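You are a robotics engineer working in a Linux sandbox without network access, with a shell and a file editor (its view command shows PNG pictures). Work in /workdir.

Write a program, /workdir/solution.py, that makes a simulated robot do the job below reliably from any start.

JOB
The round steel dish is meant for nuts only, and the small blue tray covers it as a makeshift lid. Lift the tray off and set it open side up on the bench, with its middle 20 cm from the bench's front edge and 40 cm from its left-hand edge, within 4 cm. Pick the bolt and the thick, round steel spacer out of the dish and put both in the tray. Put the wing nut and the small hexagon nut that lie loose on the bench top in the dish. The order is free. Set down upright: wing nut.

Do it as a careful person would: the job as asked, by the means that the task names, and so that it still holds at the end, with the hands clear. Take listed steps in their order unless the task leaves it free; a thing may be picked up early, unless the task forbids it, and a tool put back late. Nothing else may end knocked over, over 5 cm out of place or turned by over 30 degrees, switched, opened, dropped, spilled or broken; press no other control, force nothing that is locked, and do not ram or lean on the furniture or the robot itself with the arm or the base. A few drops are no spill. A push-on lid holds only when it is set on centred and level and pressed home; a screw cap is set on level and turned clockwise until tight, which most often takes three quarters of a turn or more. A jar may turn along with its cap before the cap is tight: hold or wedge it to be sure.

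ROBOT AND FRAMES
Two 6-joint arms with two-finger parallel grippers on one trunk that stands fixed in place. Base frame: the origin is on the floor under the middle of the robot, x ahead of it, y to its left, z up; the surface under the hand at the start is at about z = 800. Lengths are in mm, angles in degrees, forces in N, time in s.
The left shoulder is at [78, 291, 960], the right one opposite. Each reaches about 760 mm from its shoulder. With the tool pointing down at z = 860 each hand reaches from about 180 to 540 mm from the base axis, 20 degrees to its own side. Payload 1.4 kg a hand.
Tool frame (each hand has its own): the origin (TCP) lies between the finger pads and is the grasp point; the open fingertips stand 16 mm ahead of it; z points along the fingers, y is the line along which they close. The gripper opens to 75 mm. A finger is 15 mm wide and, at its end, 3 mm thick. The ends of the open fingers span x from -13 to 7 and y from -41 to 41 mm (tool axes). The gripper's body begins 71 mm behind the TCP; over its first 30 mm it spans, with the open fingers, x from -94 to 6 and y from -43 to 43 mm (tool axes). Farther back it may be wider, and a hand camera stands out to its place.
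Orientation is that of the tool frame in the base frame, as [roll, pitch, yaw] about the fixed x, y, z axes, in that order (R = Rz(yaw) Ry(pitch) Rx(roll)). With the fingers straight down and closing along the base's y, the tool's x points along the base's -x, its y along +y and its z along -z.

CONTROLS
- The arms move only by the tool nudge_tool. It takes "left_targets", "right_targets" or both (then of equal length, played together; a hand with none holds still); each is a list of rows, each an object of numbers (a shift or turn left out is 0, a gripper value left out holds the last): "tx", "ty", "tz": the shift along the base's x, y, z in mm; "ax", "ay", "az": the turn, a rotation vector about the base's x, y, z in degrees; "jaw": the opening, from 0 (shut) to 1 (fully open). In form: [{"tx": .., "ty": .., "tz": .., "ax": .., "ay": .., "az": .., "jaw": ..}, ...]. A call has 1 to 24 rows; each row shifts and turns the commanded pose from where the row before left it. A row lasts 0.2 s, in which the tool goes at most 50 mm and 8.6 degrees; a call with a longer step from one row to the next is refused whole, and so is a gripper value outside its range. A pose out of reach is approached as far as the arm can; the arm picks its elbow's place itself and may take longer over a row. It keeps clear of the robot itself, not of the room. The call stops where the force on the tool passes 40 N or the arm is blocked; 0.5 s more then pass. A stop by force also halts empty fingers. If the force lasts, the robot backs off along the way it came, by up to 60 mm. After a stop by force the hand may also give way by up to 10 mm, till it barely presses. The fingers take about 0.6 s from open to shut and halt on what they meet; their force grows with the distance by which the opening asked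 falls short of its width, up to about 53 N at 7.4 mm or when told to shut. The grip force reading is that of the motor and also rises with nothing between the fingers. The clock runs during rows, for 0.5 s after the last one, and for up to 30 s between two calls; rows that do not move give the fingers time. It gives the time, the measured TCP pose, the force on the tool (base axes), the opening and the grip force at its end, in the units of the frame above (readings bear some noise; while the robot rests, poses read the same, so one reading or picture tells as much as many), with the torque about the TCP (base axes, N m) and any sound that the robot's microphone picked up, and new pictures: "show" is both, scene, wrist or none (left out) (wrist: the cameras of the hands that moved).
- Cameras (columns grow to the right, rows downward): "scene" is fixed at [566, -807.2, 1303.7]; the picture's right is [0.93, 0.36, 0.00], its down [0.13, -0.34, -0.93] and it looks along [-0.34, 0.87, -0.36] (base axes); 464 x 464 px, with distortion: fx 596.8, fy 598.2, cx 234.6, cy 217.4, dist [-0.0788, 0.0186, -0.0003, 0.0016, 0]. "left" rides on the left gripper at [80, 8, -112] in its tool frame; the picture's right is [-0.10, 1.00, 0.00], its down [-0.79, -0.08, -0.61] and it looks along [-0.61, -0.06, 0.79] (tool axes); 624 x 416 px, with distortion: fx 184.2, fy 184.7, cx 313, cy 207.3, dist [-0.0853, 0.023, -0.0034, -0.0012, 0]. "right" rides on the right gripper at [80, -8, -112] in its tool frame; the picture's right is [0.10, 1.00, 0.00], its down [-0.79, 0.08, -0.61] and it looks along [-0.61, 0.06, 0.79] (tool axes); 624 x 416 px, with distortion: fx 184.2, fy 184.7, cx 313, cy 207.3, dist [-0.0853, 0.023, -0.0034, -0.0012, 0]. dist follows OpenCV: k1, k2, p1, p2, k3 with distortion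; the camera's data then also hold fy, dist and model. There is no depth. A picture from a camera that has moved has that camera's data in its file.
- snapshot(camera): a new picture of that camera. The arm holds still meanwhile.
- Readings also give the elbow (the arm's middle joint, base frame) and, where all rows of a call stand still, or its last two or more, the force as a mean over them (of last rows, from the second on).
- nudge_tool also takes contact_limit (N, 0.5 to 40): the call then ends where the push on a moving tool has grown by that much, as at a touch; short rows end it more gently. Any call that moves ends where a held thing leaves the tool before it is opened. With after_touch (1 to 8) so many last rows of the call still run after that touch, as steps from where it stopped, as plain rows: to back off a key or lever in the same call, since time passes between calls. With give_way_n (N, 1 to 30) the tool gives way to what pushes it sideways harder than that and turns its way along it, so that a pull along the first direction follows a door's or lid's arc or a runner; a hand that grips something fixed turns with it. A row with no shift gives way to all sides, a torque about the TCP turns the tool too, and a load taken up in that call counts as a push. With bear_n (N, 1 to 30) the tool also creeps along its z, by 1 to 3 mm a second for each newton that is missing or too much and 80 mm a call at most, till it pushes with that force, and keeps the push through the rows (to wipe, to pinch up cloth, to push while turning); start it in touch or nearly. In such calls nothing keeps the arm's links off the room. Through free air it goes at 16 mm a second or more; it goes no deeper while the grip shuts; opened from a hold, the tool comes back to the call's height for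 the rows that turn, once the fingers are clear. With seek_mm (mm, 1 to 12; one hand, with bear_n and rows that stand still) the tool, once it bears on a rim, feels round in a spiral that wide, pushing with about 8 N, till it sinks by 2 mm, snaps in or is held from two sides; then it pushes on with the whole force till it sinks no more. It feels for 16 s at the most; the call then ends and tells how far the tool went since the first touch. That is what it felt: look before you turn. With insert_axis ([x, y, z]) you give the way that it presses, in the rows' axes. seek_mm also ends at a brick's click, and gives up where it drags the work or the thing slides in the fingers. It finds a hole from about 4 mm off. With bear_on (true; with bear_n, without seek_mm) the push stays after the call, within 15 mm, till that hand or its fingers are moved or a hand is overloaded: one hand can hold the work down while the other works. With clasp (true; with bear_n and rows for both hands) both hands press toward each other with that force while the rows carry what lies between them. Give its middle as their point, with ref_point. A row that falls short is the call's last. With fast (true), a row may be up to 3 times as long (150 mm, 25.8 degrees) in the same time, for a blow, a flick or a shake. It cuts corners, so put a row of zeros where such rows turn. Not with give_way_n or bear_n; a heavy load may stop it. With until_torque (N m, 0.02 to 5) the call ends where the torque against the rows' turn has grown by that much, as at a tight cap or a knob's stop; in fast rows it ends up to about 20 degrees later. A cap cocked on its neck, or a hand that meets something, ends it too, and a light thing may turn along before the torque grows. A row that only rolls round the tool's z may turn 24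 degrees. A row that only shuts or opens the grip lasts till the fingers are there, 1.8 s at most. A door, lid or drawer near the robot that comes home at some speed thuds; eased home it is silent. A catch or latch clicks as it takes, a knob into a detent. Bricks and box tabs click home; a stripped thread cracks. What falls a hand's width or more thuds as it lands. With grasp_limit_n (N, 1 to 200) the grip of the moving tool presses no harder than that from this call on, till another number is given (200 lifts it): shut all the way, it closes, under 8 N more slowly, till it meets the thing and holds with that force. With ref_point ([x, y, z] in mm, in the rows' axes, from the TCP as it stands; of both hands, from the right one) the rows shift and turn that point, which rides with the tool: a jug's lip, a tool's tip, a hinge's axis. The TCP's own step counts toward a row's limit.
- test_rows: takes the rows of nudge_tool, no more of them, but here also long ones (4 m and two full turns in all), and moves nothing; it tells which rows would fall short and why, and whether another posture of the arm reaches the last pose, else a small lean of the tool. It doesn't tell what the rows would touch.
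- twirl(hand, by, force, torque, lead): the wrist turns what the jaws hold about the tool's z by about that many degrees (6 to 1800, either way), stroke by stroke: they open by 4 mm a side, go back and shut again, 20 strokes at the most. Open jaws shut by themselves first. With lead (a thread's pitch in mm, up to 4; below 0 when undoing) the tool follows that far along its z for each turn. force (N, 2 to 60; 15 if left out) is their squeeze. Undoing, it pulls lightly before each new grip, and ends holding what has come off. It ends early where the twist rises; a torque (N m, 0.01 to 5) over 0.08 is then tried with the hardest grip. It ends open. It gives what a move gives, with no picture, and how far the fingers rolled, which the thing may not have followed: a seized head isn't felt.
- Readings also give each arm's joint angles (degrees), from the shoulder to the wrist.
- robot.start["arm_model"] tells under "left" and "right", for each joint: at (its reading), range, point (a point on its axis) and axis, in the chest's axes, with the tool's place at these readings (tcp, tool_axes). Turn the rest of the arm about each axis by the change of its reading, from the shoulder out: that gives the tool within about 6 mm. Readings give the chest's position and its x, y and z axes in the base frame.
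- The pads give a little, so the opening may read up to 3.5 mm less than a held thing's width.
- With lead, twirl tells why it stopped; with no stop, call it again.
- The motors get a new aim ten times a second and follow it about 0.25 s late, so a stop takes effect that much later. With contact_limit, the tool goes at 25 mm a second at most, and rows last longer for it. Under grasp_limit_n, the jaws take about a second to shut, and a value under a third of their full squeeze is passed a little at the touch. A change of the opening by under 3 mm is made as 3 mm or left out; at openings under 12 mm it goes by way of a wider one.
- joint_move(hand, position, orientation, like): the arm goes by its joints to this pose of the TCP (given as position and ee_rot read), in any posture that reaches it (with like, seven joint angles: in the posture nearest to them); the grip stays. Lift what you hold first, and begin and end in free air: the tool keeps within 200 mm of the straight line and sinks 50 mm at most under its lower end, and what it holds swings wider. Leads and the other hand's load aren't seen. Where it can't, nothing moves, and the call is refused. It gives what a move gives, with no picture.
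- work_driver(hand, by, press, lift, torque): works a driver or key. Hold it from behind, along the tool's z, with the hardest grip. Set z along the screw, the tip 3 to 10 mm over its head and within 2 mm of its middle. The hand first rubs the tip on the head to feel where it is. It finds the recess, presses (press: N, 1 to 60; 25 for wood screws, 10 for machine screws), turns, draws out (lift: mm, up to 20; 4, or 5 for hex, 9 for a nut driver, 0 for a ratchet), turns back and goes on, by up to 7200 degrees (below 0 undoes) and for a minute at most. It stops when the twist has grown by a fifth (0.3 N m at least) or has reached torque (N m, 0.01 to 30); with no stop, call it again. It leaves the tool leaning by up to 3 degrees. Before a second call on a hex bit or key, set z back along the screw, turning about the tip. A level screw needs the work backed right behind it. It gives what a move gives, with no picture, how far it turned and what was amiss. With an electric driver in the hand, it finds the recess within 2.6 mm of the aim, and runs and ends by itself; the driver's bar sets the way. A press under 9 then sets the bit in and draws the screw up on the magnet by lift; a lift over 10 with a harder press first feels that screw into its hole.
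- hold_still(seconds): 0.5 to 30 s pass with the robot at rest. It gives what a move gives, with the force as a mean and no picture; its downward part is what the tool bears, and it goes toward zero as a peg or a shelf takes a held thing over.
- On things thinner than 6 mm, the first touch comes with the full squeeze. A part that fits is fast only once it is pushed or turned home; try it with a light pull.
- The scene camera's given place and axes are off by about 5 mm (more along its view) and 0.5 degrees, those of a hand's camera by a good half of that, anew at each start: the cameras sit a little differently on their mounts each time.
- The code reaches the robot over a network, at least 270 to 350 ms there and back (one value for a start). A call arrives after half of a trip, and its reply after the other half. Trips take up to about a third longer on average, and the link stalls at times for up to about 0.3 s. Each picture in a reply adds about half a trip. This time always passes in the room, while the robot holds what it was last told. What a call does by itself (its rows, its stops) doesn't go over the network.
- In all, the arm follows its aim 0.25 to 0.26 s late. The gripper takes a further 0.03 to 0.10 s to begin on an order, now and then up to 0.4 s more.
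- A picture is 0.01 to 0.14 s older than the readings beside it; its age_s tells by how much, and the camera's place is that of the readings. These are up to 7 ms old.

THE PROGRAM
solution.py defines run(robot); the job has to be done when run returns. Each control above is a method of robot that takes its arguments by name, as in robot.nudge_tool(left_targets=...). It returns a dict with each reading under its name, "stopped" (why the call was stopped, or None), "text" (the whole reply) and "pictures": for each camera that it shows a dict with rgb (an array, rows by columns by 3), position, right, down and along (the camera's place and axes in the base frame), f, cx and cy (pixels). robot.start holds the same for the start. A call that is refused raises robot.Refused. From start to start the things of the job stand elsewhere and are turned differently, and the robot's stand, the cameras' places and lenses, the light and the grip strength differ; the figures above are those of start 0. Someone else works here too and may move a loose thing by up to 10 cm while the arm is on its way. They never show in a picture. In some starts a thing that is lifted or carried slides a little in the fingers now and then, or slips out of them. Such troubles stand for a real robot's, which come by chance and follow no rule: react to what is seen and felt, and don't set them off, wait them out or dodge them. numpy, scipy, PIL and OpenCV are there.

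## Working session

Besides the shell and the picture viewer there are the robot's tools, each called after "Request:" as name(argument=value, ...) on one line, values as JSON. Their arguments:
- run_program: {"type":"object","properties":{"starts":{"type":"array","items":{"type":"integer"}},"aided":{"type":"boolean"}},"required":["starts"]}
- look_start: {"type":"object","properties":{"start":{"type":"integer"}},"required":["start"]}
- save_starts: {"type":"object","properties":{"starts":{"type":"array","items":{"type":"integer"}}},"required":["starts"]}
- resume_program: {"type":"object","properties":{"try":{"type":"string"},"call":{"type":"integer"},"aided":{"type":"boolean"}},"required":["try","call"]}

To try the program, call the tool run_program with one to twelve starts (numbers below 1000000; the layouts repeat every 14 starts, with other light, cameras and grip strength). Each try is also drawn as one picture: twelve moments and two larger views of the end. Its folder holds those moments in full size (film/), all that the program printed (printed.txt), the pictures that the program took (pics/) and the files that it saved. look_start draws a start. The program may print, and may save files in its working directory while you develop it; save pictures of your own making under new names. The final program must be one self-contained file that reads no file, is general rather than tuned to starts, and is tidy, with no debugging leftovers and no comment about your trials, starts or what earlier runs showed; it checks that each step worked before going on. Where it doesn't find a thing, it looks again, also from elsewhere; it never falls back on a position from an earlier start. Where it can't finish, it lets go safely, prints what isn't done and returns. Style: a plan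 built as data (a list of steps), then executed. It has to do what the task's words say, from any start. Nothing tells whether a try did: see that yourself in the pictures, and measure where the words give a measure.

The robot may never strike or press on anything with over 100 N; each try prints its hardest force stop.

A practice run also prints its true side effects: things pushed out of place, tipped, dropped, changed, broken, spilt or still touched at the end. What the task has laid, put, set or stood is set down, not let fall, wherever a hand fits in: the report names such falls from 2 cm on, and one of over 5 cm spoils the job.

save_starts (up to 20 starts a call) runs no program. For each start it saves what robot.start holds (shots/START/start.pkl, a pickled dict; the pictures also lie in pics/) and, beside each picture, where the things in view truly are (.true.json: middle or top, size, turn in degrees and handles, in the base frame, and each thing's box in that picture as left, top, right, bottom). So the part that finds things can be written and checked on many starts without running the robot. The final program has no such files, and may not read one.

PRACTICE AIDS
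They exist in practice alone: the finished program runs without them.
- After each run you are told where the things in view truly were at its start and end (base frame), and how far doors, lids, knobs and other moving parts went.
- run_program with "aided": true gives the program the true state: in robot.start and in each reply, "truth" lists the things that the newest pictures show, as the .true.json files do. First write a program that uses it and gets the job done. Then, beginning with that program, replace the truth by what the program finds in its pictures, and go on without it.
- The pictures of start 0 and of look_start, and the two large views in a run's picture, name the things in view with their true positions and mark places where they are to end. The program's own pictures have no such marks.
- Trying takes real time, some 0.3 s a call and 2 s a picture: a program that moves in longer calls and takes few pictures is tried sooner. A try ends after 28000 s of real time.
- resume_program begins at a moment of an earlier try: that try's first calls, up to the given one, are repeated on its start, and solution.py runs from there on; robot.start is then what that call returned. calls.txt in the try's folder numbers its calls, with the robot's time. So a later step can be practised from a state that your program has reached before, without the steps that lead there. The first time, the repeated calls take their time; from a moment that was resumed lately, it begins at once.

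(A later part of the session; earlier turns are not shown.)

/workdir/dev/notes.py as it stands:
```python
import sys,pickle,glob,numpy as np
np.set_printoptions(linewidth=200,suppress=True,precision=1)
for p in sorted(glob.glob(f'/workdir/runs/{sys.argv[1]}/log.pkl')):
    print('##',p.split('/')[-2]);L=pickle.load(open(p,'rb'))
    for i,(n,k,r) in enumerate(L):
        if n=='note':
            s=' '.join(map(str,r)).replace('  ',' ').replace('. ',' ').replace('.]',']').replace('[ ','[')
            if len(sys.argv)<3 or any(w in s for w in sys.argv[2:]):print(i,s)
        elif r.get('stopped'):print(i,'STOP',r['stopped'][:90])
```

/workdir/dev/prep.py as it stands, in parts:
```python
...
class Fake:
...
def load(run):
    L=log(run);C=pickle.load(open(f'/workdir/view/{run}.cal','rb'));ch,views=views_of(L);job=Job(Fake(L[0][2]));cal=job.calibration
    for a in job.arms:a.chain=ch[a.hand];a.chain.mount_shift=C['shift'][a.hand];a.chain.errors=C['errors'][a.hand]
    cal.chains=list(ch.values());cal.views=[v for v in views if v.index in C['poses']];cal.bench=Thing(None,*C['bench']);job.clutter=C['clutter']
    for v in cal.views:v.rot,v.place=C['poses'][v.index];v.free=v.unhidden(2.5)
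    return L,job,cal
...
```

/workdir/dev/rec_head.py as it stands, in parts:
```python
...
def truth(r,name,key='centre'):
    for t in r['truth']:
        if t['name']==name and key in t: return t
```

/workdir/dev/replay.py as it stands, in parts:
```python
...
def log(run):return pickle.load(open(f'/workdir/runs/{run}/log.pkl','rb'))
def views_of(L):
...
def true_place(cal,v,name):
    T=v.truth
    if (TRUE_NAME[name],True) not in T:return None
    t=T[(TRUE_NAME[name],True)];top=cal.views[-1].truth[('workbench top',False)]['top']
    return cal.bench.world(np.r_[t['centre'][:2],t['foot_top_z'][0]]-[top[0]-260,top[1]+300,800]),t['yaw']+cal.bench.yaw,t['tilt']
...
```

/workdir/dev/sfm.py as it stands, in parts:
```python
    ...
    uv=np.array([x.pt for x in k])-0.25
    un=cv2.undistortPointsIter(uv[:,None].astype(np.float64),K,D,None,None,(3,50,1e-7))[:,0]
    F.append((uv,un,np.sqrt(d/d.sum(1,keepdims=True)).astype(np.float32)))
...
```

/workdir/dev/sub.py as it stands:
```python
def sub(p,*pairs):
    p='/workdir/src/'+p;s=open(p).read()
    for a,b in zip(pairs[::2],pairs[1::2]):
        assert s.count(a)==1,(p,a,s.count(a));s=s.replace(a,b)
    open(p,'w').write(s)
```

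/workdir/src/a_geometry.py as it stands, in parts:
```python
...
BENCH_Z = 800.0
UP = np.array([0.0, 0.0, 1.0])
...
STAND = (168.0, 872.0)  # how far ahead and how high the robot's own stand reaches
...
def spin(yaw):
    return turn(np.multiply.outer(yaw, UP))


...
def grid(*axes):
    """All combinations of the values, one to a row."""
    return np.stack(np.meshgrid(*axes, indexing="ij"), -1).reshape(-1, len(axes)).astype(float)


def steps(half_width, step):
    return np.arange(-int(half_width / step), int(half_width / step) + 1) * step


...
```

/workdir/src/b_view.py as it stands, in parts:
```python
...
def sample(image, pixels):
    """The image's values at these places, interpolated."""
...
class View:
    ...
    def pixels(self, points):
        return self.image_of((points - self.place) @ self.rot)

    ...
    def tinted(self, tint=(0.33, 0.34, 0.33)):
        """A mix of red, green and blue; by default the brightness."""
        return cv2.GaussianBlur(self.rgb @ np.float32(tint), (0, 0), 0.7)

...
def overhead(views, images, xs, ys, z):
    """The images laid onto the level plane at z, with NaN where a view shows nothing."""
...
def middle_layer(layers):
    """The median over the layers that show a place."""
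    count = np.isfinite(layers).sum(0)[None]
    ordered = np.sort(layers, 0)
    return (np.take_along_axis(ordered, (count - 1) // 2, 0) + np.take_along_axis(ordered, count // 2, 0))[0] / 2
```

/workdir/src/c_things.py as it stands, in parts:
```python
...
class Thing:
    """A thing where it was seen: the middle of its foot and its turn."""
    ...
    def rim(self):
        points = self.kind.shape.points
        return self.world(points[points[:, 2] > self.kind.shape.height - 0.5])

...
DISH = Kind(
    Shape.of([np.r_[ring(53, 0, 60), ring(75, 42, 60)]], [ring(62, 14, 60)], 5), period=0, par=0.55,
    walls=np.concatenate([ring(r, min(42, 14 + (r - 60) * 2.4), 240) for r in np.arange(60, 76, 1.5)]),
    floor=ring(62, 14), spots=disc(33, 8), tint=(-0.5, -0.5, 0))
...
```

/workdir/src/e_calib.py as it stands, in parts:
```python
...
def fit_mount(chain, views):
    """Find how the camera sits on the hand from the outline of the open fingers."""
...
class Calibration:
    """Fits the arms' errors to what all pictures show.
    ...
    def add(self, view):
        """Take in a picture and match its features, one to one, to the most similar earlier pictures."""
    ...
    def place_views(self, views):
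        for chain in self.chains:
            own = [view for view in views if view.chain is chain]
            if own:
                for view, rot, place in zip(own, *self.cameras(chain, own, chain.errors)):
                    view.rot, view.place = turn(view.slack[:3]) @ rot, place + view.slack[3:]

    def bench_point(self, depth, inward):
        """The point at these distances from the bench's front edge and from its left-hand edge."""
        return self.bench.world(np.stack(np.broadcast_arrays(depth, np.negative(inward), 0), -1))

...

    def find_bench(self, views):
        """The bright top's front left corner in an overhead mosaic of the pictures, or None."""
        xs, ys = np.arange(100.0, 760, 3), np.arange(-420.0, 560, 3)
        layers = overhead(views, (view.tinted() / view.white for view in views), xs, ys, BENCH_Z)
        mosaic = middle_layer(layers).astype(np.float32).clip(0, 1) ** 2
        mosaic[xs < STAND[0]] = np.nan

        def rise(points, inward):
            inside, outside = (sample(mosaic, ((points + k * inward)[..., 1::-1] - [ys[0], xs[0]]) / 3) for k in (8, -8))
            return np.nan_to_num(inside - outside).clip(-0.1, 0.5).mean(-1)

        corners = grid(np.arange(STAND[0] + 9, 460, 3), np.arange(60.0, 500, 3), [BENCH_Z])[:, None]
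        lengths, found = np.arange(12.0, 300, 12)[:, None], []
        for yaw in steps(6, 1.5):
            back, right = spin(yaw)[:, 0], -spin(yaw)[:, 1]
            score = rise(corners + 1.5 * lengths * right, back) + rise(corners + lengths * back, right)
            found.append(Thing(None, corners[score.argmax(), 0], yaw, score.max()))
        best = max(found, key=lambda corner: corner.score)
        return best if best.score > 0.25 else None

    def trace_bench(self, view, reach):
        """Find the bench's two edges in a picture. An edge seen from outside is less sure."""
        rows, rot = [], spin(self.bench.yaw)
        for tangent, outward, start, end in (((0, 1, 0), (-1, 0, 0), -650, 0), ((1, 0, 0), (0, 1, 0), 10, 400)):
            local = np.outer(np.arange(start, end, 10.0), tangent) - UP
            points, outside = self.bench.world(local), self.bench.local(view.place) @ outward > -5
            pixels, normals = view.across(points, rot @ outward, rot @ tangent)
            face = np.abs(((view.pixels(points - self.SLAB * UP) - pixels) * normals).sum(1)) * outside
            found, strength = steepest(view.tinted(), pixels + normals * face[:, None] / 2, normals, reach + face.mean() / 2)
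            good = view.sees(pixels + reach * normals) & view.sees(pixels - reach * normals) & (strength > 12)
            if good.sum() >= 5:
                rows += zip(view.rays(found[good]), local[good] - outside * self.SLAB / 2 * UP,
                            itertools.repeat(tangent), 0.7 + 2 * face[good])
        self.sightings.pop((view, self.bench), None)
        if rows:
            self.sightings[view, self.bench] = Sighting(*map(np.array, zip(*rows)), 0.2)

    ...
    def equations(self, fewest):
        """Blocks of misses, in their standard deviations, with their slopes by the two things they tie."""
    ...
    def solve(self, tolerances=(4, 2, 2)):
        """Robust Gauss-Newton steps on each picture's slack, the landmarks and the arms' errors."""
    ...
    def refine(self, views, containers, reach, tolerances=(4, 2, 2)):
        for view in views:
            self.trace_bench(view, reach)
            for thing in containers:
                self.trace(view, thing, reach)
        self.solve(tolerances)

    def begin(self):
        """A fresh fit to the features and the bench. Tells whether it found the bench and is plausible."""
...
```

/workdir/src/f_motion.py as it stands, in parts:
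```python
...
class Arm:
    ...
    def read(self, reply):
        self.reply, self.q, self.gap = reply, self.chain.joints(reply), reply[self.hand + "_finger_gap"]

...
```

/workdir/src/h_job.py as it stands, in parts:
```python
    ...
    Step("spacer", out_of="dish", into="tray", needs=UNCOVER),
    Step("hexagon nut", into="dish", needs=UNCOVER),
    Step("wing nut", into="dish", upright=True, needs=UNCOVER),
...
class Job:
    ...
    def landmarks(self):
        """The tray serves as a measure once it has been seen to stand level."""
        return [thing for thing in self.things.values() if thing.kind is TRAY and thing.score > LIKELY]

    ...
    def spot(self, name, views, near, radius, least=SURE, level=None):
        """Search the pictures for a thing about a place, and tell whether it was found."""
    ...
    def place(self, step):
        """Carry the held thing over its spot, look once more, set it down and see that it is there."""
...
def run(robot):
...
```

View /workdir/runs/021_start84/film.png

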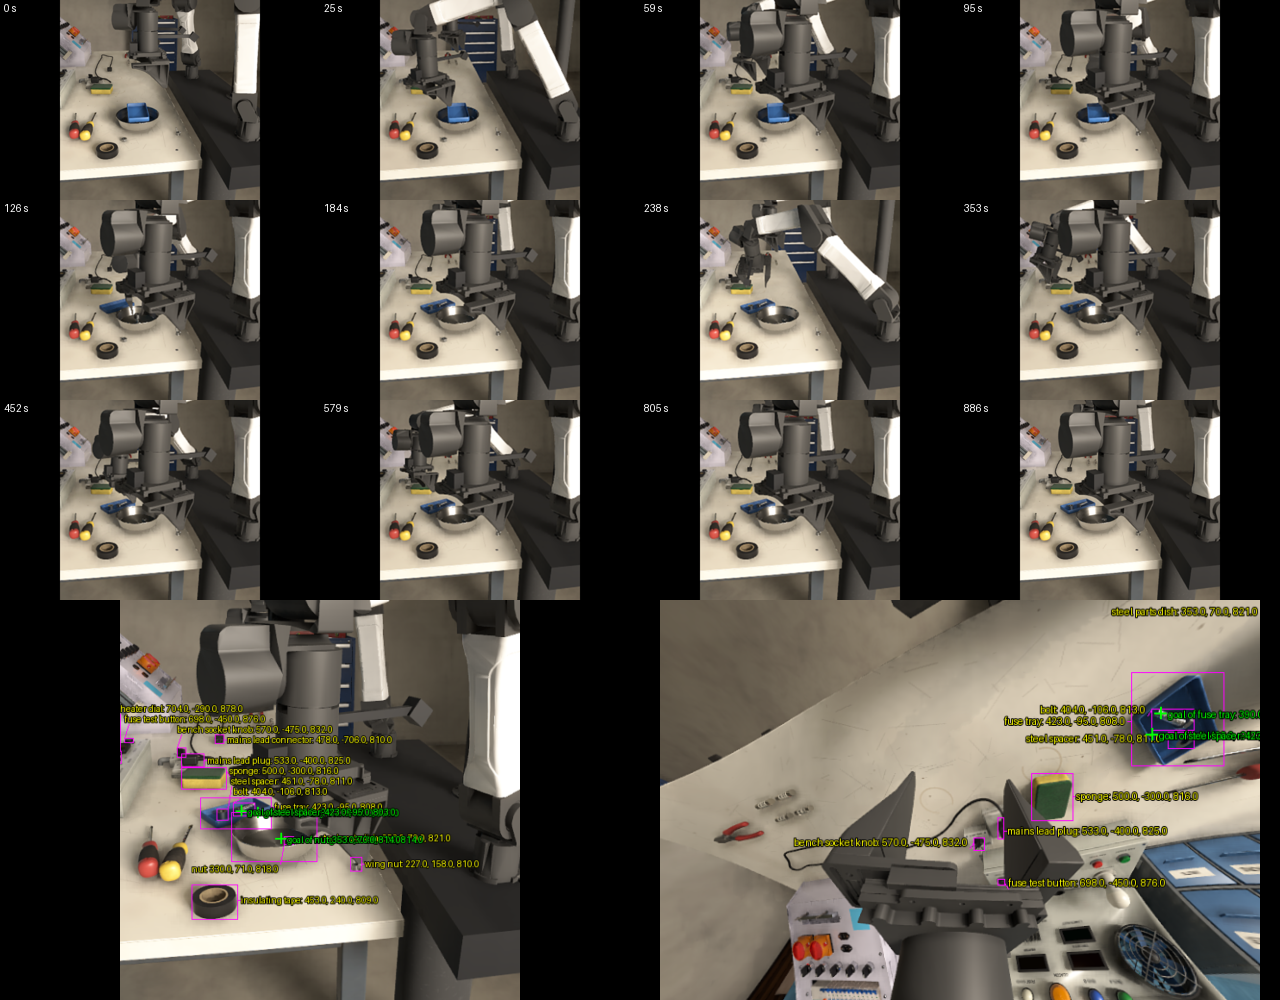

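```bash
cd /workdir/dev && export OMP_NUM_THREADS=1 OPENBLAS_NUM_THREADS=1 && cat t_begin3.py; cat > t_mos.py <<'EOF'
from prep import *
def mos(run):
    L=log(run);ch,views=views_of(L);cal=Calibration(list(ch.values()));sv=views[:12]
    for v in sv:cal.add(v)
    cal.begin()
    xs,ys=np.arange(100.,560,1.5),np.arange(-420.,420,1.5)
    im=np.dstack([middle_layer(overhead(sv,(v.rgb[...,c].astype('f4') for v in sv),xs,ys,800)) for c in(2,1,0)])
    im=np.nan_to_num(im).astype('u1')
    for p in cal.bench_point(np.r_[np.zeros(30),np.arange(0,300,20)],np.r_[np.arange(0,600,20),np.zeros(15)]):cv2.circle(im,(int((p[1]-ys[0])/1.5),int((p[0]-xs[0])/1.5)),1,(0,0,255),-1)
    return im[::-1,::-1],sv
im,sv=mos(sys.argv[1]);cv2.imwrite('/workdir/view/sheet.png',np.hstack([cv2.resize(im,(760,416)),sv[int(sys.argv[2])].rgb[...,::-1]]))
EOF
python3 t_mos.py 021_start84 5
```

```text
from prep import *
from multiprocessing import Pool
def one(run):
    L=log(run);L=L[:[i for i,x in enumerate(L) if x[0]=='snapshot'][11]+1];ch,sv=views_of(L);job=Job(Fake(L[0][2]));cal=job.calibration=Calibration(list(ch.values()))
    for v in sv:cal.add(v)
    prior={(a,b):np.median(abs(m)) for a,b,m,_ in cal.equations(10)}
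    ok=cal.begin();E=np.array([c.errors for c in cal.chains])
    if not ok:return run+' NO BENCH'
    f=job.spot('tray',sv,cal.bench_point(235,300),450,.3)
    if not f:return run+' NO TRAY'
    t=job.things['tray'];p0=t.place.copy()
    for reach,tol in((10,(20,10,5,5)),(5,(4,2,2)),(3,(4,2,2))):cal.refine(sv,job.landmarks(),reach,tol)
    E2=np.array([c.errors for c in cal.chains]);post={(a,b):(np.median(abs(m)),len(m)) for a,b,m,_ in cal.equations(10) if (a,b) in prior}
    good=[k for k in post if post[k][0]<4];bad=[k for k in post if post[k][0]>=4]
    T=sv[-1].truth;top=T[('workbench top',False)]['top']
    return '%s %.2f cor %s yaw %.1f tray %s dE %.1f maxz %.1f good %d big %d cross %d maxprior %d bad %s'%(run[:3]+run[9:],t.score,(cal.bench.place[:2]-[top[0]-260,top[1]+300]).round(),cal.bench.yaw,(t.place-true_place(cal,sv[-1],'tray')[0])[:2].round(),abs(E2-E)[:,:6].max(),(abs(E2-Chain.EXPECTED)/Chain.SPREAD).max(),len(good),sum(post[k][1]>=25 for k in good),sum(k[0].chain is not k[1].chain and post[k][1]>=25 for k in good),max(prior[k] for k in good),[(post[k][1],int(post[k][0])) for k in bad])
if __name__=='__main__':
    runs={}
    for p in sorted(glob.glob('/workdir/runs/0[1-9]*/log.pkl')):
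        r=p.split('/')[-2]
        if int(r[:3])>=int(sys.argv[1]):runs[r[4:]]=r
    with Pool(2) as P:print('\n'.join(P.map(one,sorted(runs.values()),1)))
```

View /workdir/view/sheet.png

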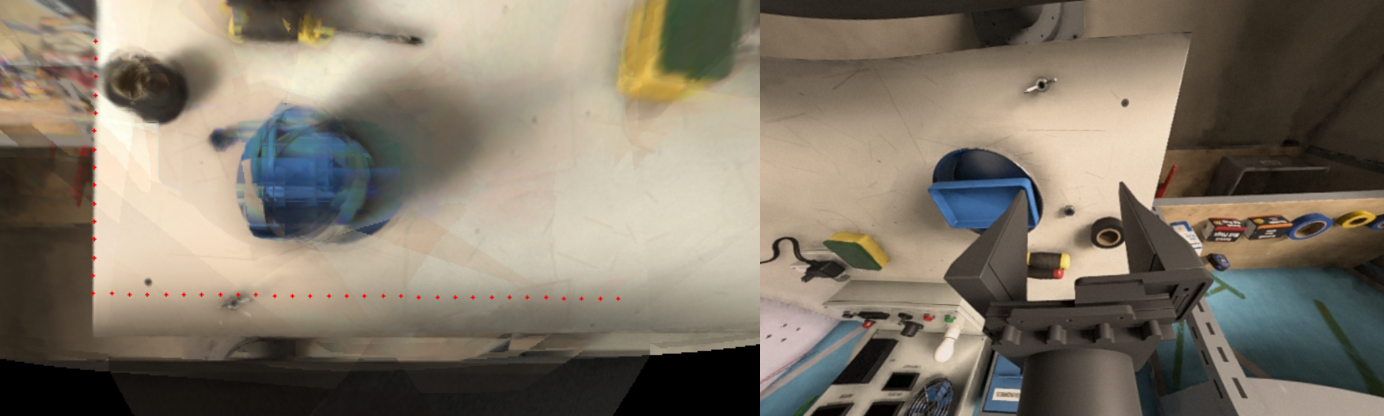

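```bash
cd /workdir/dev && export OMP_NUM_THREADS=1 OPENBLAS_NUM_THREADS=1 && cat > t_mos_cache.py <<'EOF'
from prep import *
from multiprocessing import Pool
def one(run):
    if os.path.exists(f'/workdir/view/{run}.mos'):return
    L=log(run);L=L[:[i for i,x in enumerate(L) if x[0]=='snapshot'][11]+1];ch,sv=views_of(L);cal=Calibration(list(ch.values()))
    for v in sv:cal.add(v)
    for c in cal.chains:fit_mount(c,[v for v in sv if v.chain is c])
    cal.place_views(sv);cal.solve((30,20,10,5,5))
    xs, ys = np.arange(100.0, 760, 3), np.arange(-420.0, 560, 3)
    layers=overhead(sv,(v.tinted()/v.white for v in sv),xs,ys,BENCH_Z).astype('f2')
    top=sv[-1].truth[('workbench top',False)]['top']
    pickle.dump((layers,[top[0]-260,top[1]+300]),open(f'/workdir/view/{run}.mos','wb'))
def allruns(least=10):
    runs={}
    for p in sorted(glob.glob('/workdir/runs/0[1-9]*/log.pkl')):
        r=p.split('/')[-2]
        if int(r[:3])>=least:runs[r[4:]]=r
    return sorted(runs.values())
if __name__=='__main__':
    with Pool(2) as P:P.map(one,allruns(12),1)
EOF
time python3 t_mos_cache.py; ls ../view/*.mos | wc -l; df -h /workdir | tail -1
```

```text
66
/dev/vda        252G   11G   71G  14% /
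real	1m9.540s
user	1m55.888s
sys	0m16.533s
```

```bash
cd /workdir/dev && export OMP_NUM_THREADS=1 OPENBLAS_NUM_THREADS=1 && cat > t_mos2.py <<'EOF'
from prep import *
from multiprocessing import Pool
xs, ys = np.arange(100.0, 760, 3), np.arange(-420.0, 560, 3)
def scores(mosaic,lo,hi,d=8,ext=0):
    mosaic=mosaic.copy();mosaic[xs < STAND[0]] = np.nan
    def rise(points, inward):
        inside, outside = (sample(mosaic, ((points + k * inward)[..., 1::-1] - [ys[0], xs[0]]) / 3) for k in (d, -d))
        return np.nan_to_num(inside - outside).clip(lo, hi).mean(-1)
    corners = grid(np.arange(STAND[0] + 9, 460, 3), np.arange(60.0, 500, 3), [BENCH_Z])[:, None]
    lengths=np.arange(12.0, 300, 12)[:, None];S=[]
    for yaw in steps(6, 1.5):
        back, right = spin(yaw)[:, 0], -spin(yaw)[:, 1]
        S.append(rise(corners + 1.5 * lengths * right, back) + rise(corners + lengths * back, right))
    return corners[:,0,:2],np.max(S,0)
def one(p):
    layers,true=pickle.load(open(p,'rb'));m=middle_layer(layers.astype('f4')).astype('f4');out=[]
    for mos,lo,hi in ((m.clip(0,1)**2,-.1,.5),(np.log(m.clip(.05,1)),-.1,.3),(np.log(m.clip(.05,1)),-.2,.5),(np.log(m.clip(.05,1)),-.1,.2)):
        C,S=scores(mos,lo,hi);dist=np.abs(C-true).max(1)
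        out+=[S[dist<=12].max()/hi,S[dist>22].max()/hi,dist[S.argmax()]]
    return p.split('/')[-1][:-4],out
if __name__=='__main__':
    with Pool(2) as P:R=P.map(one,sorted(glob.glob('/workdir/view/*.mos')),1)
    A=np.array([r[1] for r in R]).reshape(len(R),-1,3)
    for k in range(A.shape[1]):
        mg=A[:,k,0]-A[:,k,1];o=np.argsort(mg)[:5]
        print(k,'score min',A[:,k,0].min().round(2),'margins',mg[o],[R[i][0][9:] for i in o],'maxdist',np.sort(A[:,k,2])[-4:])
EOF
time python3 t_mos2.py
```

```text
0 score min 1.14 margins [-0.04  0.    0.03  0.03  0.07] ['84', '88', '48', '83', '67'] maxdist [17. 17. 17. 38.]
1 score min 1.47 margins [-0.13  0.    0.04  0.06  0.07] ['83', '41', '49', '65', '66'] maxdist [20. 20. 21. 23.]
2 score min 1.25 margins [-0.18  0.    0.09  0.1   0.12] ['83', '41', '52', '85', '47'] maxdist [17. 17. 17. 26.]
3 score min 1.64 margins [-0.07 -0.06 -0.03  0.    0.02] ['83', '47', '48', '41', '49'] maxdist [22. 23. 23. 27.]
real	0m47.644s
user	1m19.397s
sys	0m12.720s
```

```bash
cd /workdir/dev && export OMP_NUM_THREADS=1 OPENBLAS_NUM_THREADS=1 && cat > t_mos3.py <<'EOF'
from prep import *
ims=[]
for s in sys.argv[1:]:
    layers,true=pickle.load(open(glob.glob(f'/workdir/view/*start{s}.mos')[0],'rb'));m=np.nan_to_num(middle_layer(layers.astype('f4')))
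    im=cv2.cvtColor((m.clip(0,1.1)*230).astype('u1'),cv2.COLOR_GRAY2BGR)[:150,100:300]
    im=cv2.resize(im,None,fx=2,fy=2);cv2.circle(im,(int((true[1]+120)/1.5),int((true[0]-100)/1.5)),3,(0,0,255),-1)
    im=np.ascontiguousarray(im[::-1,::-1]);cv2.putText(im,s,(4,16),0,.6,(0,255,255),2);ims.append(im)
cv2.imwrite('/workdir/view/sheet.png',np.vstack([np.hstack(ims[k:k+3]) for k in range(0,len(ims),3)]))
EOF
python3 t_mos3.py 84 88 48 83 67 41 49 65 47
```

```text
(no output)
```

View /workdir/view/sheet.png

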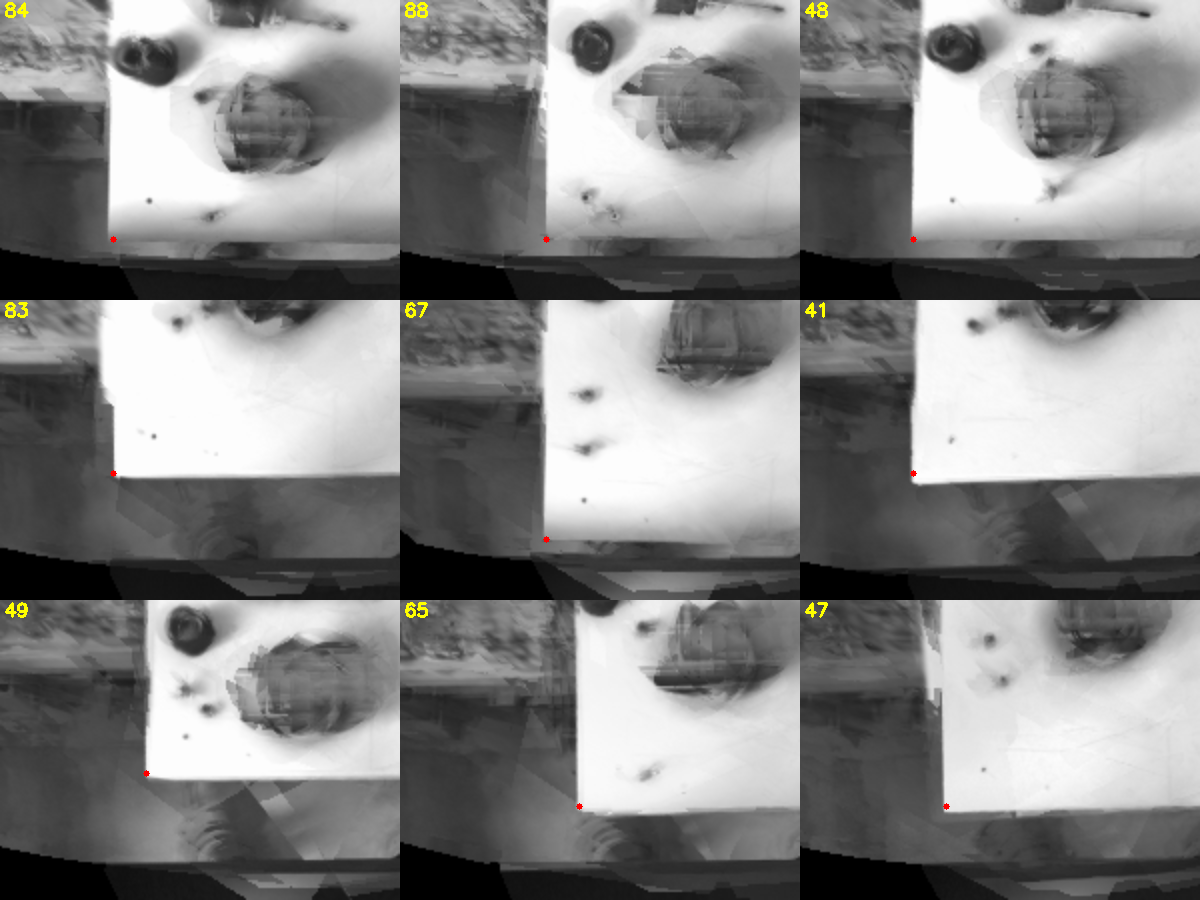

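```bash
cd /workdir/dev && export OMP_NUM_THREADS=1 OPENBLAS_NUM_THREADS=1 && cat > t_mos2.py <<'EOF'
from prep import *
from multiprocessing import Pool
xs, ys = np.arange(100.0, 760, 3), np.arange(-420.0, 560, 3)
def parts(mosaic,soft,nan=True):
    mosaic=mosaic.copy()
    if nan:mosaic[xs < STAND[0]] = np.nan
    def rise(points, inward):
        t=0
        for d in (4,9):
            inside, outside = (sample(mosaic, ((points + k * inward)[..., 1::-1] - [ys[0], xs[0]]) / 3) for k in (d, -d))
            t=t+np.tanh(np.nan_to_num(inside - outside)/soft).mean(-1)/2
        return t
    corners = grid(np.arange(STAND[0] + 9, 460, 3), np.arange(150.0, 400, 3), [BENCH_Z])[:, None]
    lengths=np.arange(12.0, 300, 12)[:, None];S=[]
    for yaw in steps(6, 1.5):
        back, right = spin(yaw)[:, 0], -spin(yaw)[:, 1]
        S.append([rise(corners + 1.5 * lengths * right, back), rise(corners + lengths * back, right),rise(corners + lengths/6 * right, back),rise(corners + lengths/6 * back, right),rise(corners - lengths/6 * back, right)])
    return corners[:,0,:2],np.array(S)
W=[(1,1,0,0,0),(1,1,.5,.5,0),(1,1,1,1,0),(1,1,.5,.5,-.5),(1,1,1,1,-1),(1,1,0,0,-1)]
def one(p):
    layers,true=pickle.load(open(p,'rb'));m=np.log(middle_layer(layers.astype('f4')).astype('f4').clip(.05,1));out=[]
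    for soft in (.3,.6):
        C,P=parts(m,soft)
        for w in W:
            S=np.einsum('ypc,p->yc',P,w).max(0)/sum(x for x in w if x>0);dist=np.abs(C-true).max(1)
            pk=np.where(dist<=19,S,-9).argmax();out+=[S[pk],S[np.abs(C-C[pk]).max(1)>18].max(),dist[S.argmax()]]
    return p.split('/')[-1][:-4],out
if __name__=='__main__':
    with Pool(2) as P:R=P.map(one,sorted(glob.glob('/workdir/view/*.mos')),1)
    A=np.array([r[1] for r in R]).reshape(len(R),-1,3)
    for k in range(A.shape[1]):
        mg=A[:,k,0]-A[:,k,1];o=np.argsort(mg)[:5]
        print(W[k%len(W)],'score min',A[:,k,0].min().round(2),'margins',mg[o],[R[i][0][9:] for i in o],'maxdist',np.sort(A[:,k,2])[-4:])
EOF
time python3 t_mos2.py
```

```text
(1, 1, 0, 0, 0) score min 0.59 margins [0.03 0.04 0.08 0.09 0.1 ] ['42', '48', '47', '67', '84'] maxdist [13. 13. 15. 23.]
(1, 1, 0.5, 0.5, 0) score min 0.66 margins [0.04 0.06 0.09 0.09 0.11] ['48', '83', '88', '67', '74'] maxdist [12. 12. 12. 17.]
(1, 1, 1, 1, 0) score min 0.68 margins [0.06 0.07 0.09 0.09 0.12] ['48', '88', '74', '67', '84'] maxdist [12. 12. 12. 20.]
(1, 1, 0.5, 0.5, -0.5) score min 0.64 margins [0.11 0.12 0.13 0.15 0.16] ['48', '88', '83', '67', '74'] maxdist [12. 12. 12. 20.]
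(1, 1, 1, 1, -1) score min 0.66 margins [0.14 0.15 0.16 0.16 0.17] ['88', '42', '84', '48', '74'] maxdist [12. 12. 12. 20.]
(1, 1, 0, 0, -1) score min 0.57 margins [0.01 0.03 0.03 0.04 0.05] ['80', '87', '35', '84', '38'] maxdist [15. 17. 17. 20.]
(1, 1, 0, 0, 0) score min 0.45 margins [0.04 0.04 0.07 0.09 0.1 ] ['83', '84', '48', '42', '88'] maxdist [13. 13. 15. 23.]
(1, 1, 0.5, 0.5, 0) score min 0.46 margins [0.05 0.07 0.08 0.08 0.08] ['88', '48', '74', '84', '67'] maxdist [12. 12. 13. 17.]
(1, 1, 1, 1, 0) score min 0.45 margins [0.03 0.05 0.07 0.07 0.08] ['88', '74', '48', '67', '84'] maxdist [12. 12. 12. 17.]
(1, 1, 0.5, 0.5, -0.5) score min 0.46 margins [0.08 0.12 0.12 0.12 0.12] ['88', '74', '48', '84', '67'] maxdist [12. 12. 13. 17.]
(1, 1, 1, 1, -1) score min 0.45 margins [0.07 0.11 0.12 0.12 0.13] ['88', '74', '84', '42', '67'] maxdist [12. 12. 12. 20.]
(1, 1, 0, 0, -1) score min 0.43 margins [0.06 0.06 0.08 0.1  0.11] ['83', '42', '48', '87', '84'] maxdist [14. 15. 15. 20.]
real	0m57.562s
user	1m38.281s
sys	0m14.271s
```

```bash
cd /workdir/dev && export OMP_NUM_THREADS=1 OPENBLAS_NUM_THREADS=1 && python3 - <<'EOF'
import re
s=open('t_mos2.py').read()
s=s.replace("rise(corners - lengths/6 * back, right)])","rise(corners - lengths/6 * back, right),rise(corners - lengths/6 * right, back)])").replace("1.5 * lengths * right","lengths * right").replace("np.arange(12.0, 300, 12)","np.arange(15.0, 370, 15)")
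s=re.sub(r"W=\[.*\]","W=[(1,1,1,1,-1,0),(1,1,1,1,-1,-1),(1,1,2,2,-2,-2),(1,1,1,1,-2,-1)]",s).replace("(.3,.6)","(.2,.35)")
open('t_mos2.py','w').write(s)
EOF
time python3 t_mos2.py
```

```text
(1, 1, 1, 1, -1, 0) score min 0.71 margins [0.08 0.14 0.15 0.16 0.16] ['42', '66', '48', '84', '74'] maxdist [14. 14. 14. 16.]
(1, 1, 1, 1, -1, -1) score min 0.71 margins [-0.05 -0.03  0.02  0.07  0.08] ['88', '42', '74', '84', '67'] maxdist [ 15.  16. 230. 254.]
(1, 1, 2, 2, -2, -2) score min 0.74 margins [-0.21 -0.15 -0.15 -0.09 -0.07] ['88', '42', '74', '84', '32'] maxdist [251. 251. 254. 254.]
(1, 1, 1, 1, -2, -1) score min 0.67 margins [-0.18 -0.17 -0.15 -0.1  -0.04] ['42', '88', '74', '84', '32'] maxdist [245. 248. 248. 254.]
(1, 1, 1, 1, -1, 0) score min 0.62 margins [0.14 0.15 0.15 0.16 0.17] ['42', '88', '48', '74', '84'] maxdist [12. 12. 12. 14.]
(1, 1, 1, 1, -1, -1) score min 0.61 margins [-0.06 -0.02  0.04  0.05  0.13] ['88', '42', '84', '74', '67'] maxdist [ 12.  14. 230. 254.]
(1, 1, 2, 2, -2, -2) score min 0.64 margins [-0.22 -0.13 -0.11 -0.11  0.01] ['88', '42', '74', '84', '48'] maxdist [230. 230. 251. 254.]
(1, 1, 1, 1, -2, -1) score min 0.59 margins [-0.14 -0.07 -0.07 -0.05  0.09] ['88', '42', '74', '84', '48'] maxdist [230. 233. 251. 254.]
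real	1m10.061s
user	1m59.741s
sys	0m18.008s
```

```bash
cd /workdir/dev && export OMP_NUM_THREADS=1 OPENBLAS_NUM_THREADS=1 && python3 - <<'EOF'
import re
s=open('t_mos2.py').read()
s=s.replace("rise(corners - lengths/6 * back, right),rise(corners - lengths/6 * right, back)])","abs(rise(corners - lengths/6 * back, right)),abs(rise(corners - lengths/6 * right, back))])")
s=re.sub(r"W=\[.*\]","W=[(1,1,1,1,-1,0),(1,1,1,1,-1,-1),(1,1,2,2,-2,-2),(1,1,1,1,-2,-2)]",s).replace("(.2,.35)","(.25,.35)").replace("np.arange(150.0, 400, 3)","np.arange(60.0, 500, 3)")
open('t_mos2.py','w').write(s)
EOF
time python3 t_mos2.py
```

```text
(1, 1, 1, 1, -1, 0) score min 0.68 margins [0.11 0.16 0.17 0.17 0.18] ['83', '48', '74', '42', '67'] maxdist [12. 12. 12. 14.]
(1, 1, 1, 1, -1, -1) score min 0.68 margins [0.09 0.15 0.18 0.19 0.19] ['83', '48', '74', '67', '35'] maxdist [11. 12. 12. 14.]
(1, 1, 2, 2, -2, -2) score min 0.71 margins [0.17 0.19 0.19 0.21 0.21] ['83', '48', '74', '84', '67'] maxdist [12. 12. 12. 14.]
(1, 1, 1, 1, -2, -2) score min 0.64 margins [0.09 0.2  0.21 0.21 0.22] ['83', '48', '40', '42', '84'] maxdist [12. 12. 14. 20.]
(1, 1, 1, 1, -1, 0) score min 0.62 margins [0.15 0.15 0.16 0.17 0.17] ['88', '48', '74', '42', '83'] maxdist [12. 12. 12. 14.]
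(1, 1, 1, 1, -1, -1) score min 0.61 margins [0.15 0.15 0.16 0.18 0.19] ['48', '83', '74', '67', '88'] maxdist [11. 12. 12. 14.]
(1, 1, 2, 2, -2, -2) score min 0.64 margins [0.17 0.17 0.18 0.18 0.19] ['88', '74', '48', '84', '67'] maxdist [11. 12. 12. 20.]
(1, 1, 1, 1, -2, -2) score min 0.59 margins [0.15 0.2  0.21 0.21 0.21] ['83', '48', '84', '42', '74'] maxdist [12. 12. 13. 14.]
real	1m48.864s
user	3m15.908s
sys	0m19.205s
```

```bash
cd /workdir/dev && export OMP_NUM_THREADS=1 OPENBLAS_NUM_THREADS=1 && python3 - <<'EOF'
from sub import sub
s=open('../src/e_calib.py').read()
a=s.index("    def find_bench(self, views):");b=s.index("    def trace_bench(")
new='''    def find_bench(self, views):
        """The bright top's front left corner, where two edges end, in an overhead mosaic; or None."""
        xs, ys = np.arange(100.0, 760, 3), np.arange(-420.0, 560, 3)
        layers = overhead(views, (view.tinted() / view.white for view in views), xs, ys, BENCH_Z)
        mosaic = np.log(middle_layer(layers).astype(np.float32).clip(0.05, 1))
        mosaic[xs < STAND[0]] = np.nan
        corners = grid(np.arange(STAND[0] + 9, 460, 3), np.arange(60.0, 500, 3), [BENCH_Z])

        def rise(way, inward):
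            """How clearly the brightness rises across a line that runs this way from each corner."""
            cells = ((corners[:, None] + np.linspace(way / 20, way, 20))[..., 1::-1] - [ys[0], xs[0]]) / 3
            rises = [sample(mosaic, cells + k * inward[1::-1]) - sample(mosaic, cells - k * inward[1::-1]) for k in (1.4, 3)]
            return np.tanh(np.nan_to_num(rises) / 0.3).mean((0, 2))

        found = []
        for yaw in steps(6, 1.5):
            back, right = spin(yaw)[:, 0], -spin(yaw)[:, 1]
            score = sum(rise(360 * edge, inward) / 6 + rise(60 * edge, inward) / 3 - np.abs(rise(-60 * edge, inward)) / 3
                        for edge, inward in ((back, right), (right, back)))
            found.append(Thing(None, corners[score.argmax()], yaw, score.max()))
        best = max(found, key=lambda corner: corner.score)
        return best if best.score > 0.4 else None

'''
open('../src/e_calib.py','w').write(s[:a]+new+s[b:])
EOF
cat > t_begin4.py <<'EOF'
from t_mos_cache import *
def one(run):
    L=log(run);L=L[:[i for i,x in enumerate(L) if x[0]=='snapshot'][11]+1];ch,sv=views_of(L);job=Job(Fake(L[0][2]));cal=job.calibration=Calibration(list(ch.values()))
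    for v in sv:cal.add(v)
    if run.endswith('!'):pass
    ok=cal.begin()
    if not ok:return run,None
    def counts():
        c=np.array([[(s.tangents[:,1]!=0).sum(),(s.tangents[:,0]!=0).sum()] for (v,t),s in cal.sightings.items() if t is cal.bench]);return [*c.sum(0),*(c>0).sum(0)]
    c0=counts()
    f=job.spot('tray',sv,cal.bench_point(235,300),450,.3);t=job.things['tray']
    for reach,tol in((10,(20,10,5,5)),(5,(4,2,2)),(3,(4,2,2))):cal.refine(sv,job.landmarks(),reach,tol)
    return run,[cal.bench.score,t.score,*(t.place-true_place(cal,sv[-1],'tray')[0])[:2],cal.bench.yaw,*c0,*counts()]
if __name__=='__main__':
    with Pool(2) as P:R=P.map(one,allruns(int(sys.argv[1])),1)
    print('failed',[r[0] for r in R if r[1] is None]);R=[r for r in R if r[1]];A=np.array([r[1] for r in R])
    for k,n in enumerate('bench tray ex ey yaw front0 left0 nf0 nl0 front left nf nl'.split()):
        o=np.argsort(A[:,k]);print(n,[(R[i][0][9:],round(A[i,k],2)) for i in o[:4]],'med %.2f'%np.median(A[:,k]),[(R[i][0][9:],round(A[i,k],2)) for i in o[-2:]])
EOF
time python3 t_begin4.py 12 | sed 's/np.float64//g'
```

```text
failed []
bench [('42', (0.67)), ('88', (0.71)), ('84', (0.73)), ('48', (0.75))] med 0.91 [('45', (0.98)), ('59', (0.99))]
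tray [('46', (0.76)), ('88', (0.79)), ('33', (0.87)), ('49', (0.89))] med 1.12 [('87', (1.3)), ('90', (1.32))]
ex [('75', (-3.19)), ('33', (-2.78)), ('64', (-2.68)), ('54', (-2.67))] med -0.84 [('86', (0.25)), ('82', (1.8))]
ey [('86', (-0.57)), ('72', (-0.55)), ('43', (-0.35)), ('30', (-0.28))] med 1.38 [('40', (3.69)), ('33', (3.97))]
yaw [('82', (-2.11)), ('56', (-1.7)), ('70', (-0.85)), ('42', (-0.78))] med -0.17 [('71', (0.14)), ('43', (0.15))]
front0 [('84', (84.0)), ('42', (134.0)), ('48', (149.0)), ('74', (163.0))] med 423.00 [('80', (510.0)), ('38', (511.0))]
left0 [('56', (100.0)), ('82', (142.0)), ('33', (154.0)), ('84', (193.0))] med 271.00 [('29', (352.0)), ('71', (353.0))]
nf0 [('56', (6.0)), ('39', (8.0)), ('48', (8.0)), ('84', (8.0))] med 10.00 [('91', (10.0)), ('92', (10.0))]
nl0 [('56', (5.0)), ('28', (9.0)), ('40', (9.0)), ('42', (9.0))] med 10.00 [('91', (11.0)), ('52', (12.0))]
front [('84', (89.0)), ('48', (130.0)), ('42', (141.0)), ('56', (158.0))] med 426.00 [('80', (512.0)), ('38', (512.0))]
left [('56', (117.0)), ('82', (121.0)), ('33', (150.0)), ('84', (192.0))] med 282.50 [('71', (356.0)), ('29', (356.0))]
nf [('56', (5.0)), ('39', (8.0)), ('48', (8.0)), ('90', (8.0))] med 10.00 [('91', (10.0)), ('92', (10.0))]
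nl [('82', (6.0)), ('56', (7.0)), ('33', (8.0)), ('40', (9.0))] med 10.00 [('91', (11.0)), ('52', (12.0))]
real	2m37.446s
user	5m0.356s
sys	0m9.848s
```

```bash
cd /workdir/dev && export OMP_NUM_THREADS=1 OPENBLAS_NUM_THREADS=1 && cat ../runs/020_start82/printed.txt | tail -5; python3 notes.py 020_start82 | head; cat > t_one.py <<'EOF'
from t_mos_cache import *
run=sys.argv[1]
L=log(run);L=L[:[i for i,x in enumerate(L) if x[0]=='snapshot'][11]+1];ch,sv=views_of(L);job=Job(Fake(L[0][2]));cal=job.calibration=Calibration(list(ch.values()))
for v in sv:cal.add(v)
def report(tag):
    print(tag,'bench',cal.bench and (cal.bench.place.round(1),round(cal.bench.yaw,2)))
    for c in cal.chains:print('  ',c.hand,c.errors.round(1),c.mount_shift.round(1))
    print('   links',[(sv.index(a),sv.index(b),len(m),int(np.median(abs(m)))) for a,b,m,_ in cal.equations(10) if b in sv])
    print('   sight',[(sv.index(a),'B' if b is cal.bench else 'T',len(m),int(np.median(abs(m)))) for a,b,m,_ in cal.equations(10) if b not in sv])
cal.begin();report('begin')
job.spot('tray',sv,cal.bench_point(235,300),450,.3)
for reach,tol in((10,(20,10,5,5)),(5,(4,2,2)),(3,(4,2,2))):cal.refine(sv,job.landmarks(),reach,tol)
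report('end')
job.things['dish']=Thing(DISH,job.things['tray'].place*[1,1,0]+800*UP,0.)
for n in('wing nut','hexagon nut'):
    ok=job.spot(n,sv,cal.bench_point(235,300),450,.3);print(n,ok and (job.things[n].score,job.things[n].place),true_place(cal,sv[-1],n))
ims=[]
for v in sv:
    im=np.ascontiguousarray(v.rgb[...,::-1])
    for p in v.pixels(np.r_[cal.bench_point(np.r_[np.zeros(30),np.arange(0,400,20)],np.r_[np.arange(0,600,20),np.zeros(20)]),job.things['tray'].rim()[::4]]):cv2.circle(im,tuple(np.int32(p.round())),2,(0,0,255),-1)
    ims.append(cv2.resize(im,None,fx=.66,fy=.66,interpolation=cv2.INTER_AREA))
cv2.imwrite('/workdir/view/sheet.png',np.vstack([np.hstack(ims[k:k+3]) for k in range(0,12,3)]))
EOF
python3 t_one.py 020_start82
```

```text
Stopped: it is not in the fingers
Not done: the tray onto the bench; the bolt into the tray; the spacer into the tray; the hexagon nut into the dish; the wing nut into the dish
## 020_start82
41 spot tray n12 r450 1.13 k0 [510 82 842] 89 err [-0.6 7.7 0 ] 1 tilt 0 2.3s
42 spot wing nut n12 r450 1.19 k0 [420 255 800] 147 err [-0.8 0.6 0 ] 1 tilt 0 5.6s
43 spot hexagon nut n12 r450 1.51 k0 [561 183 800] 4 err [-2.5 1.7 0 ] -1 tilt 0 2.4s
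begin bench (array([188. , 324.3, 800. ]), np.float64(-2.52))
   left [ 1.4 -0.2  0.   0.2 -1.5  0.9 -0.4 10.4  2.4  0.4  0.6 -0.1  0.3  0.2  1.1] [ 2.2  0.5 -1.2]
   right [  1.4  -0.9  -0.1   4.4  -2.3   4.2   0.4 -10.4 -11.    0.3  -1.8  -0.1   0.1   0.2   1.3] [-4.7  2.2 -0.2]
   links [(0, 1, 129, 0), (1, 5, 138, 0), (0, 5, 90, 0), (1, 6, 20, 0), (5, 6, 19, 0), (0, 6, 21, 0), (6, 7, 127, 0), (1, 7, 20, 0), (5, 7, 18, 0), (0, 7, 17, 0), (6, 10, 10, 85), (7, 11, 65, 0), (6, 11, 50, 0), (1, 11, 11, 0), (5, 11, 11, 0), (0, 11, 12, 0)]
   sight [(0, 'B', 55, 0), (1, 'B', 61, 0), (2, 'B', 31, 0), (3, 'B', 37, 0), (4, 'B', 8, 0), (5, 'B', 51, 0), (6, 'B', 16, 0), (7, 'B', 24, 1), (8, 'B', 28, 2), (10, 'B', 18, 0), (11, 'B', 10, 1)]
end bench (array([188.2, 309.2, 800. ]), np.float64(-2.11))
   left [ 1.1 -0.3  0.1  0.1 -1.2  1.1 -1.3 -4.4  2.2  0.4  0.4 -0.   0.3  0.2  0.6] [ 2.2  0.5 -1.2]
   right [  0.9  -0.7  -0.1   3.1  -0.5   3.4   1.3   4.4 -10.7  -0.9  -0.4  -0.1   0.3   0.3   2.1] [-4.7  2.2 -0.2]
   links [(0, 1, 129, 0), (1, 5, 138, 0), (0, 5, 90, 0), (1, 6, 20, 0), (5, 6, 19, 0), (0, 6, 21, 0), (6, 7, 127, 0), (1, 7, 20, 0), (5, 7, 18, 0), (0, 7, 17, 0), (6, 10, 10, 82), (7, 11, 65, 0), (6, 11, 50, 0), (1, 11, 11, 0), (5, 11, 11, 0), (0, 11, 12, 0)]
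   sight [(0, 'B', 56, 0), (0, 'T', 38, 0), (1, 'B', 61, 0), (1, 'T', 48, 0), (2, 'B', 31, 0), (2, 'T', 64, 0), (3, 'B', 37, 0), (3, 'T', 71, 0), (4, 'B', 7, 0), (4, 'T', 106, 0), (5, 'B', 53, 0), (5, 'T', 23, 0), (6, 'B', 9, 0), (6, 'T', 40, 0), (7, 'B', 13, 0), (8, 'B', 13, 0), (10, 'B', 18, 0), (10, 'T', 63, 0)]
wing nut (np.float64(1.2038126183324858), array([415.03, 239.84, 800.  ])) (array([413.83, 239.83, 800.  ]), np.float64(144.89201898824726), 0)
hexagon nut (np.float64(1.4916526425315466), array([556.33, 164.54, 800.  ])) (array([555.12, 163.59, 800.  ]), np.float64(-116.10798101175273), 0)
```

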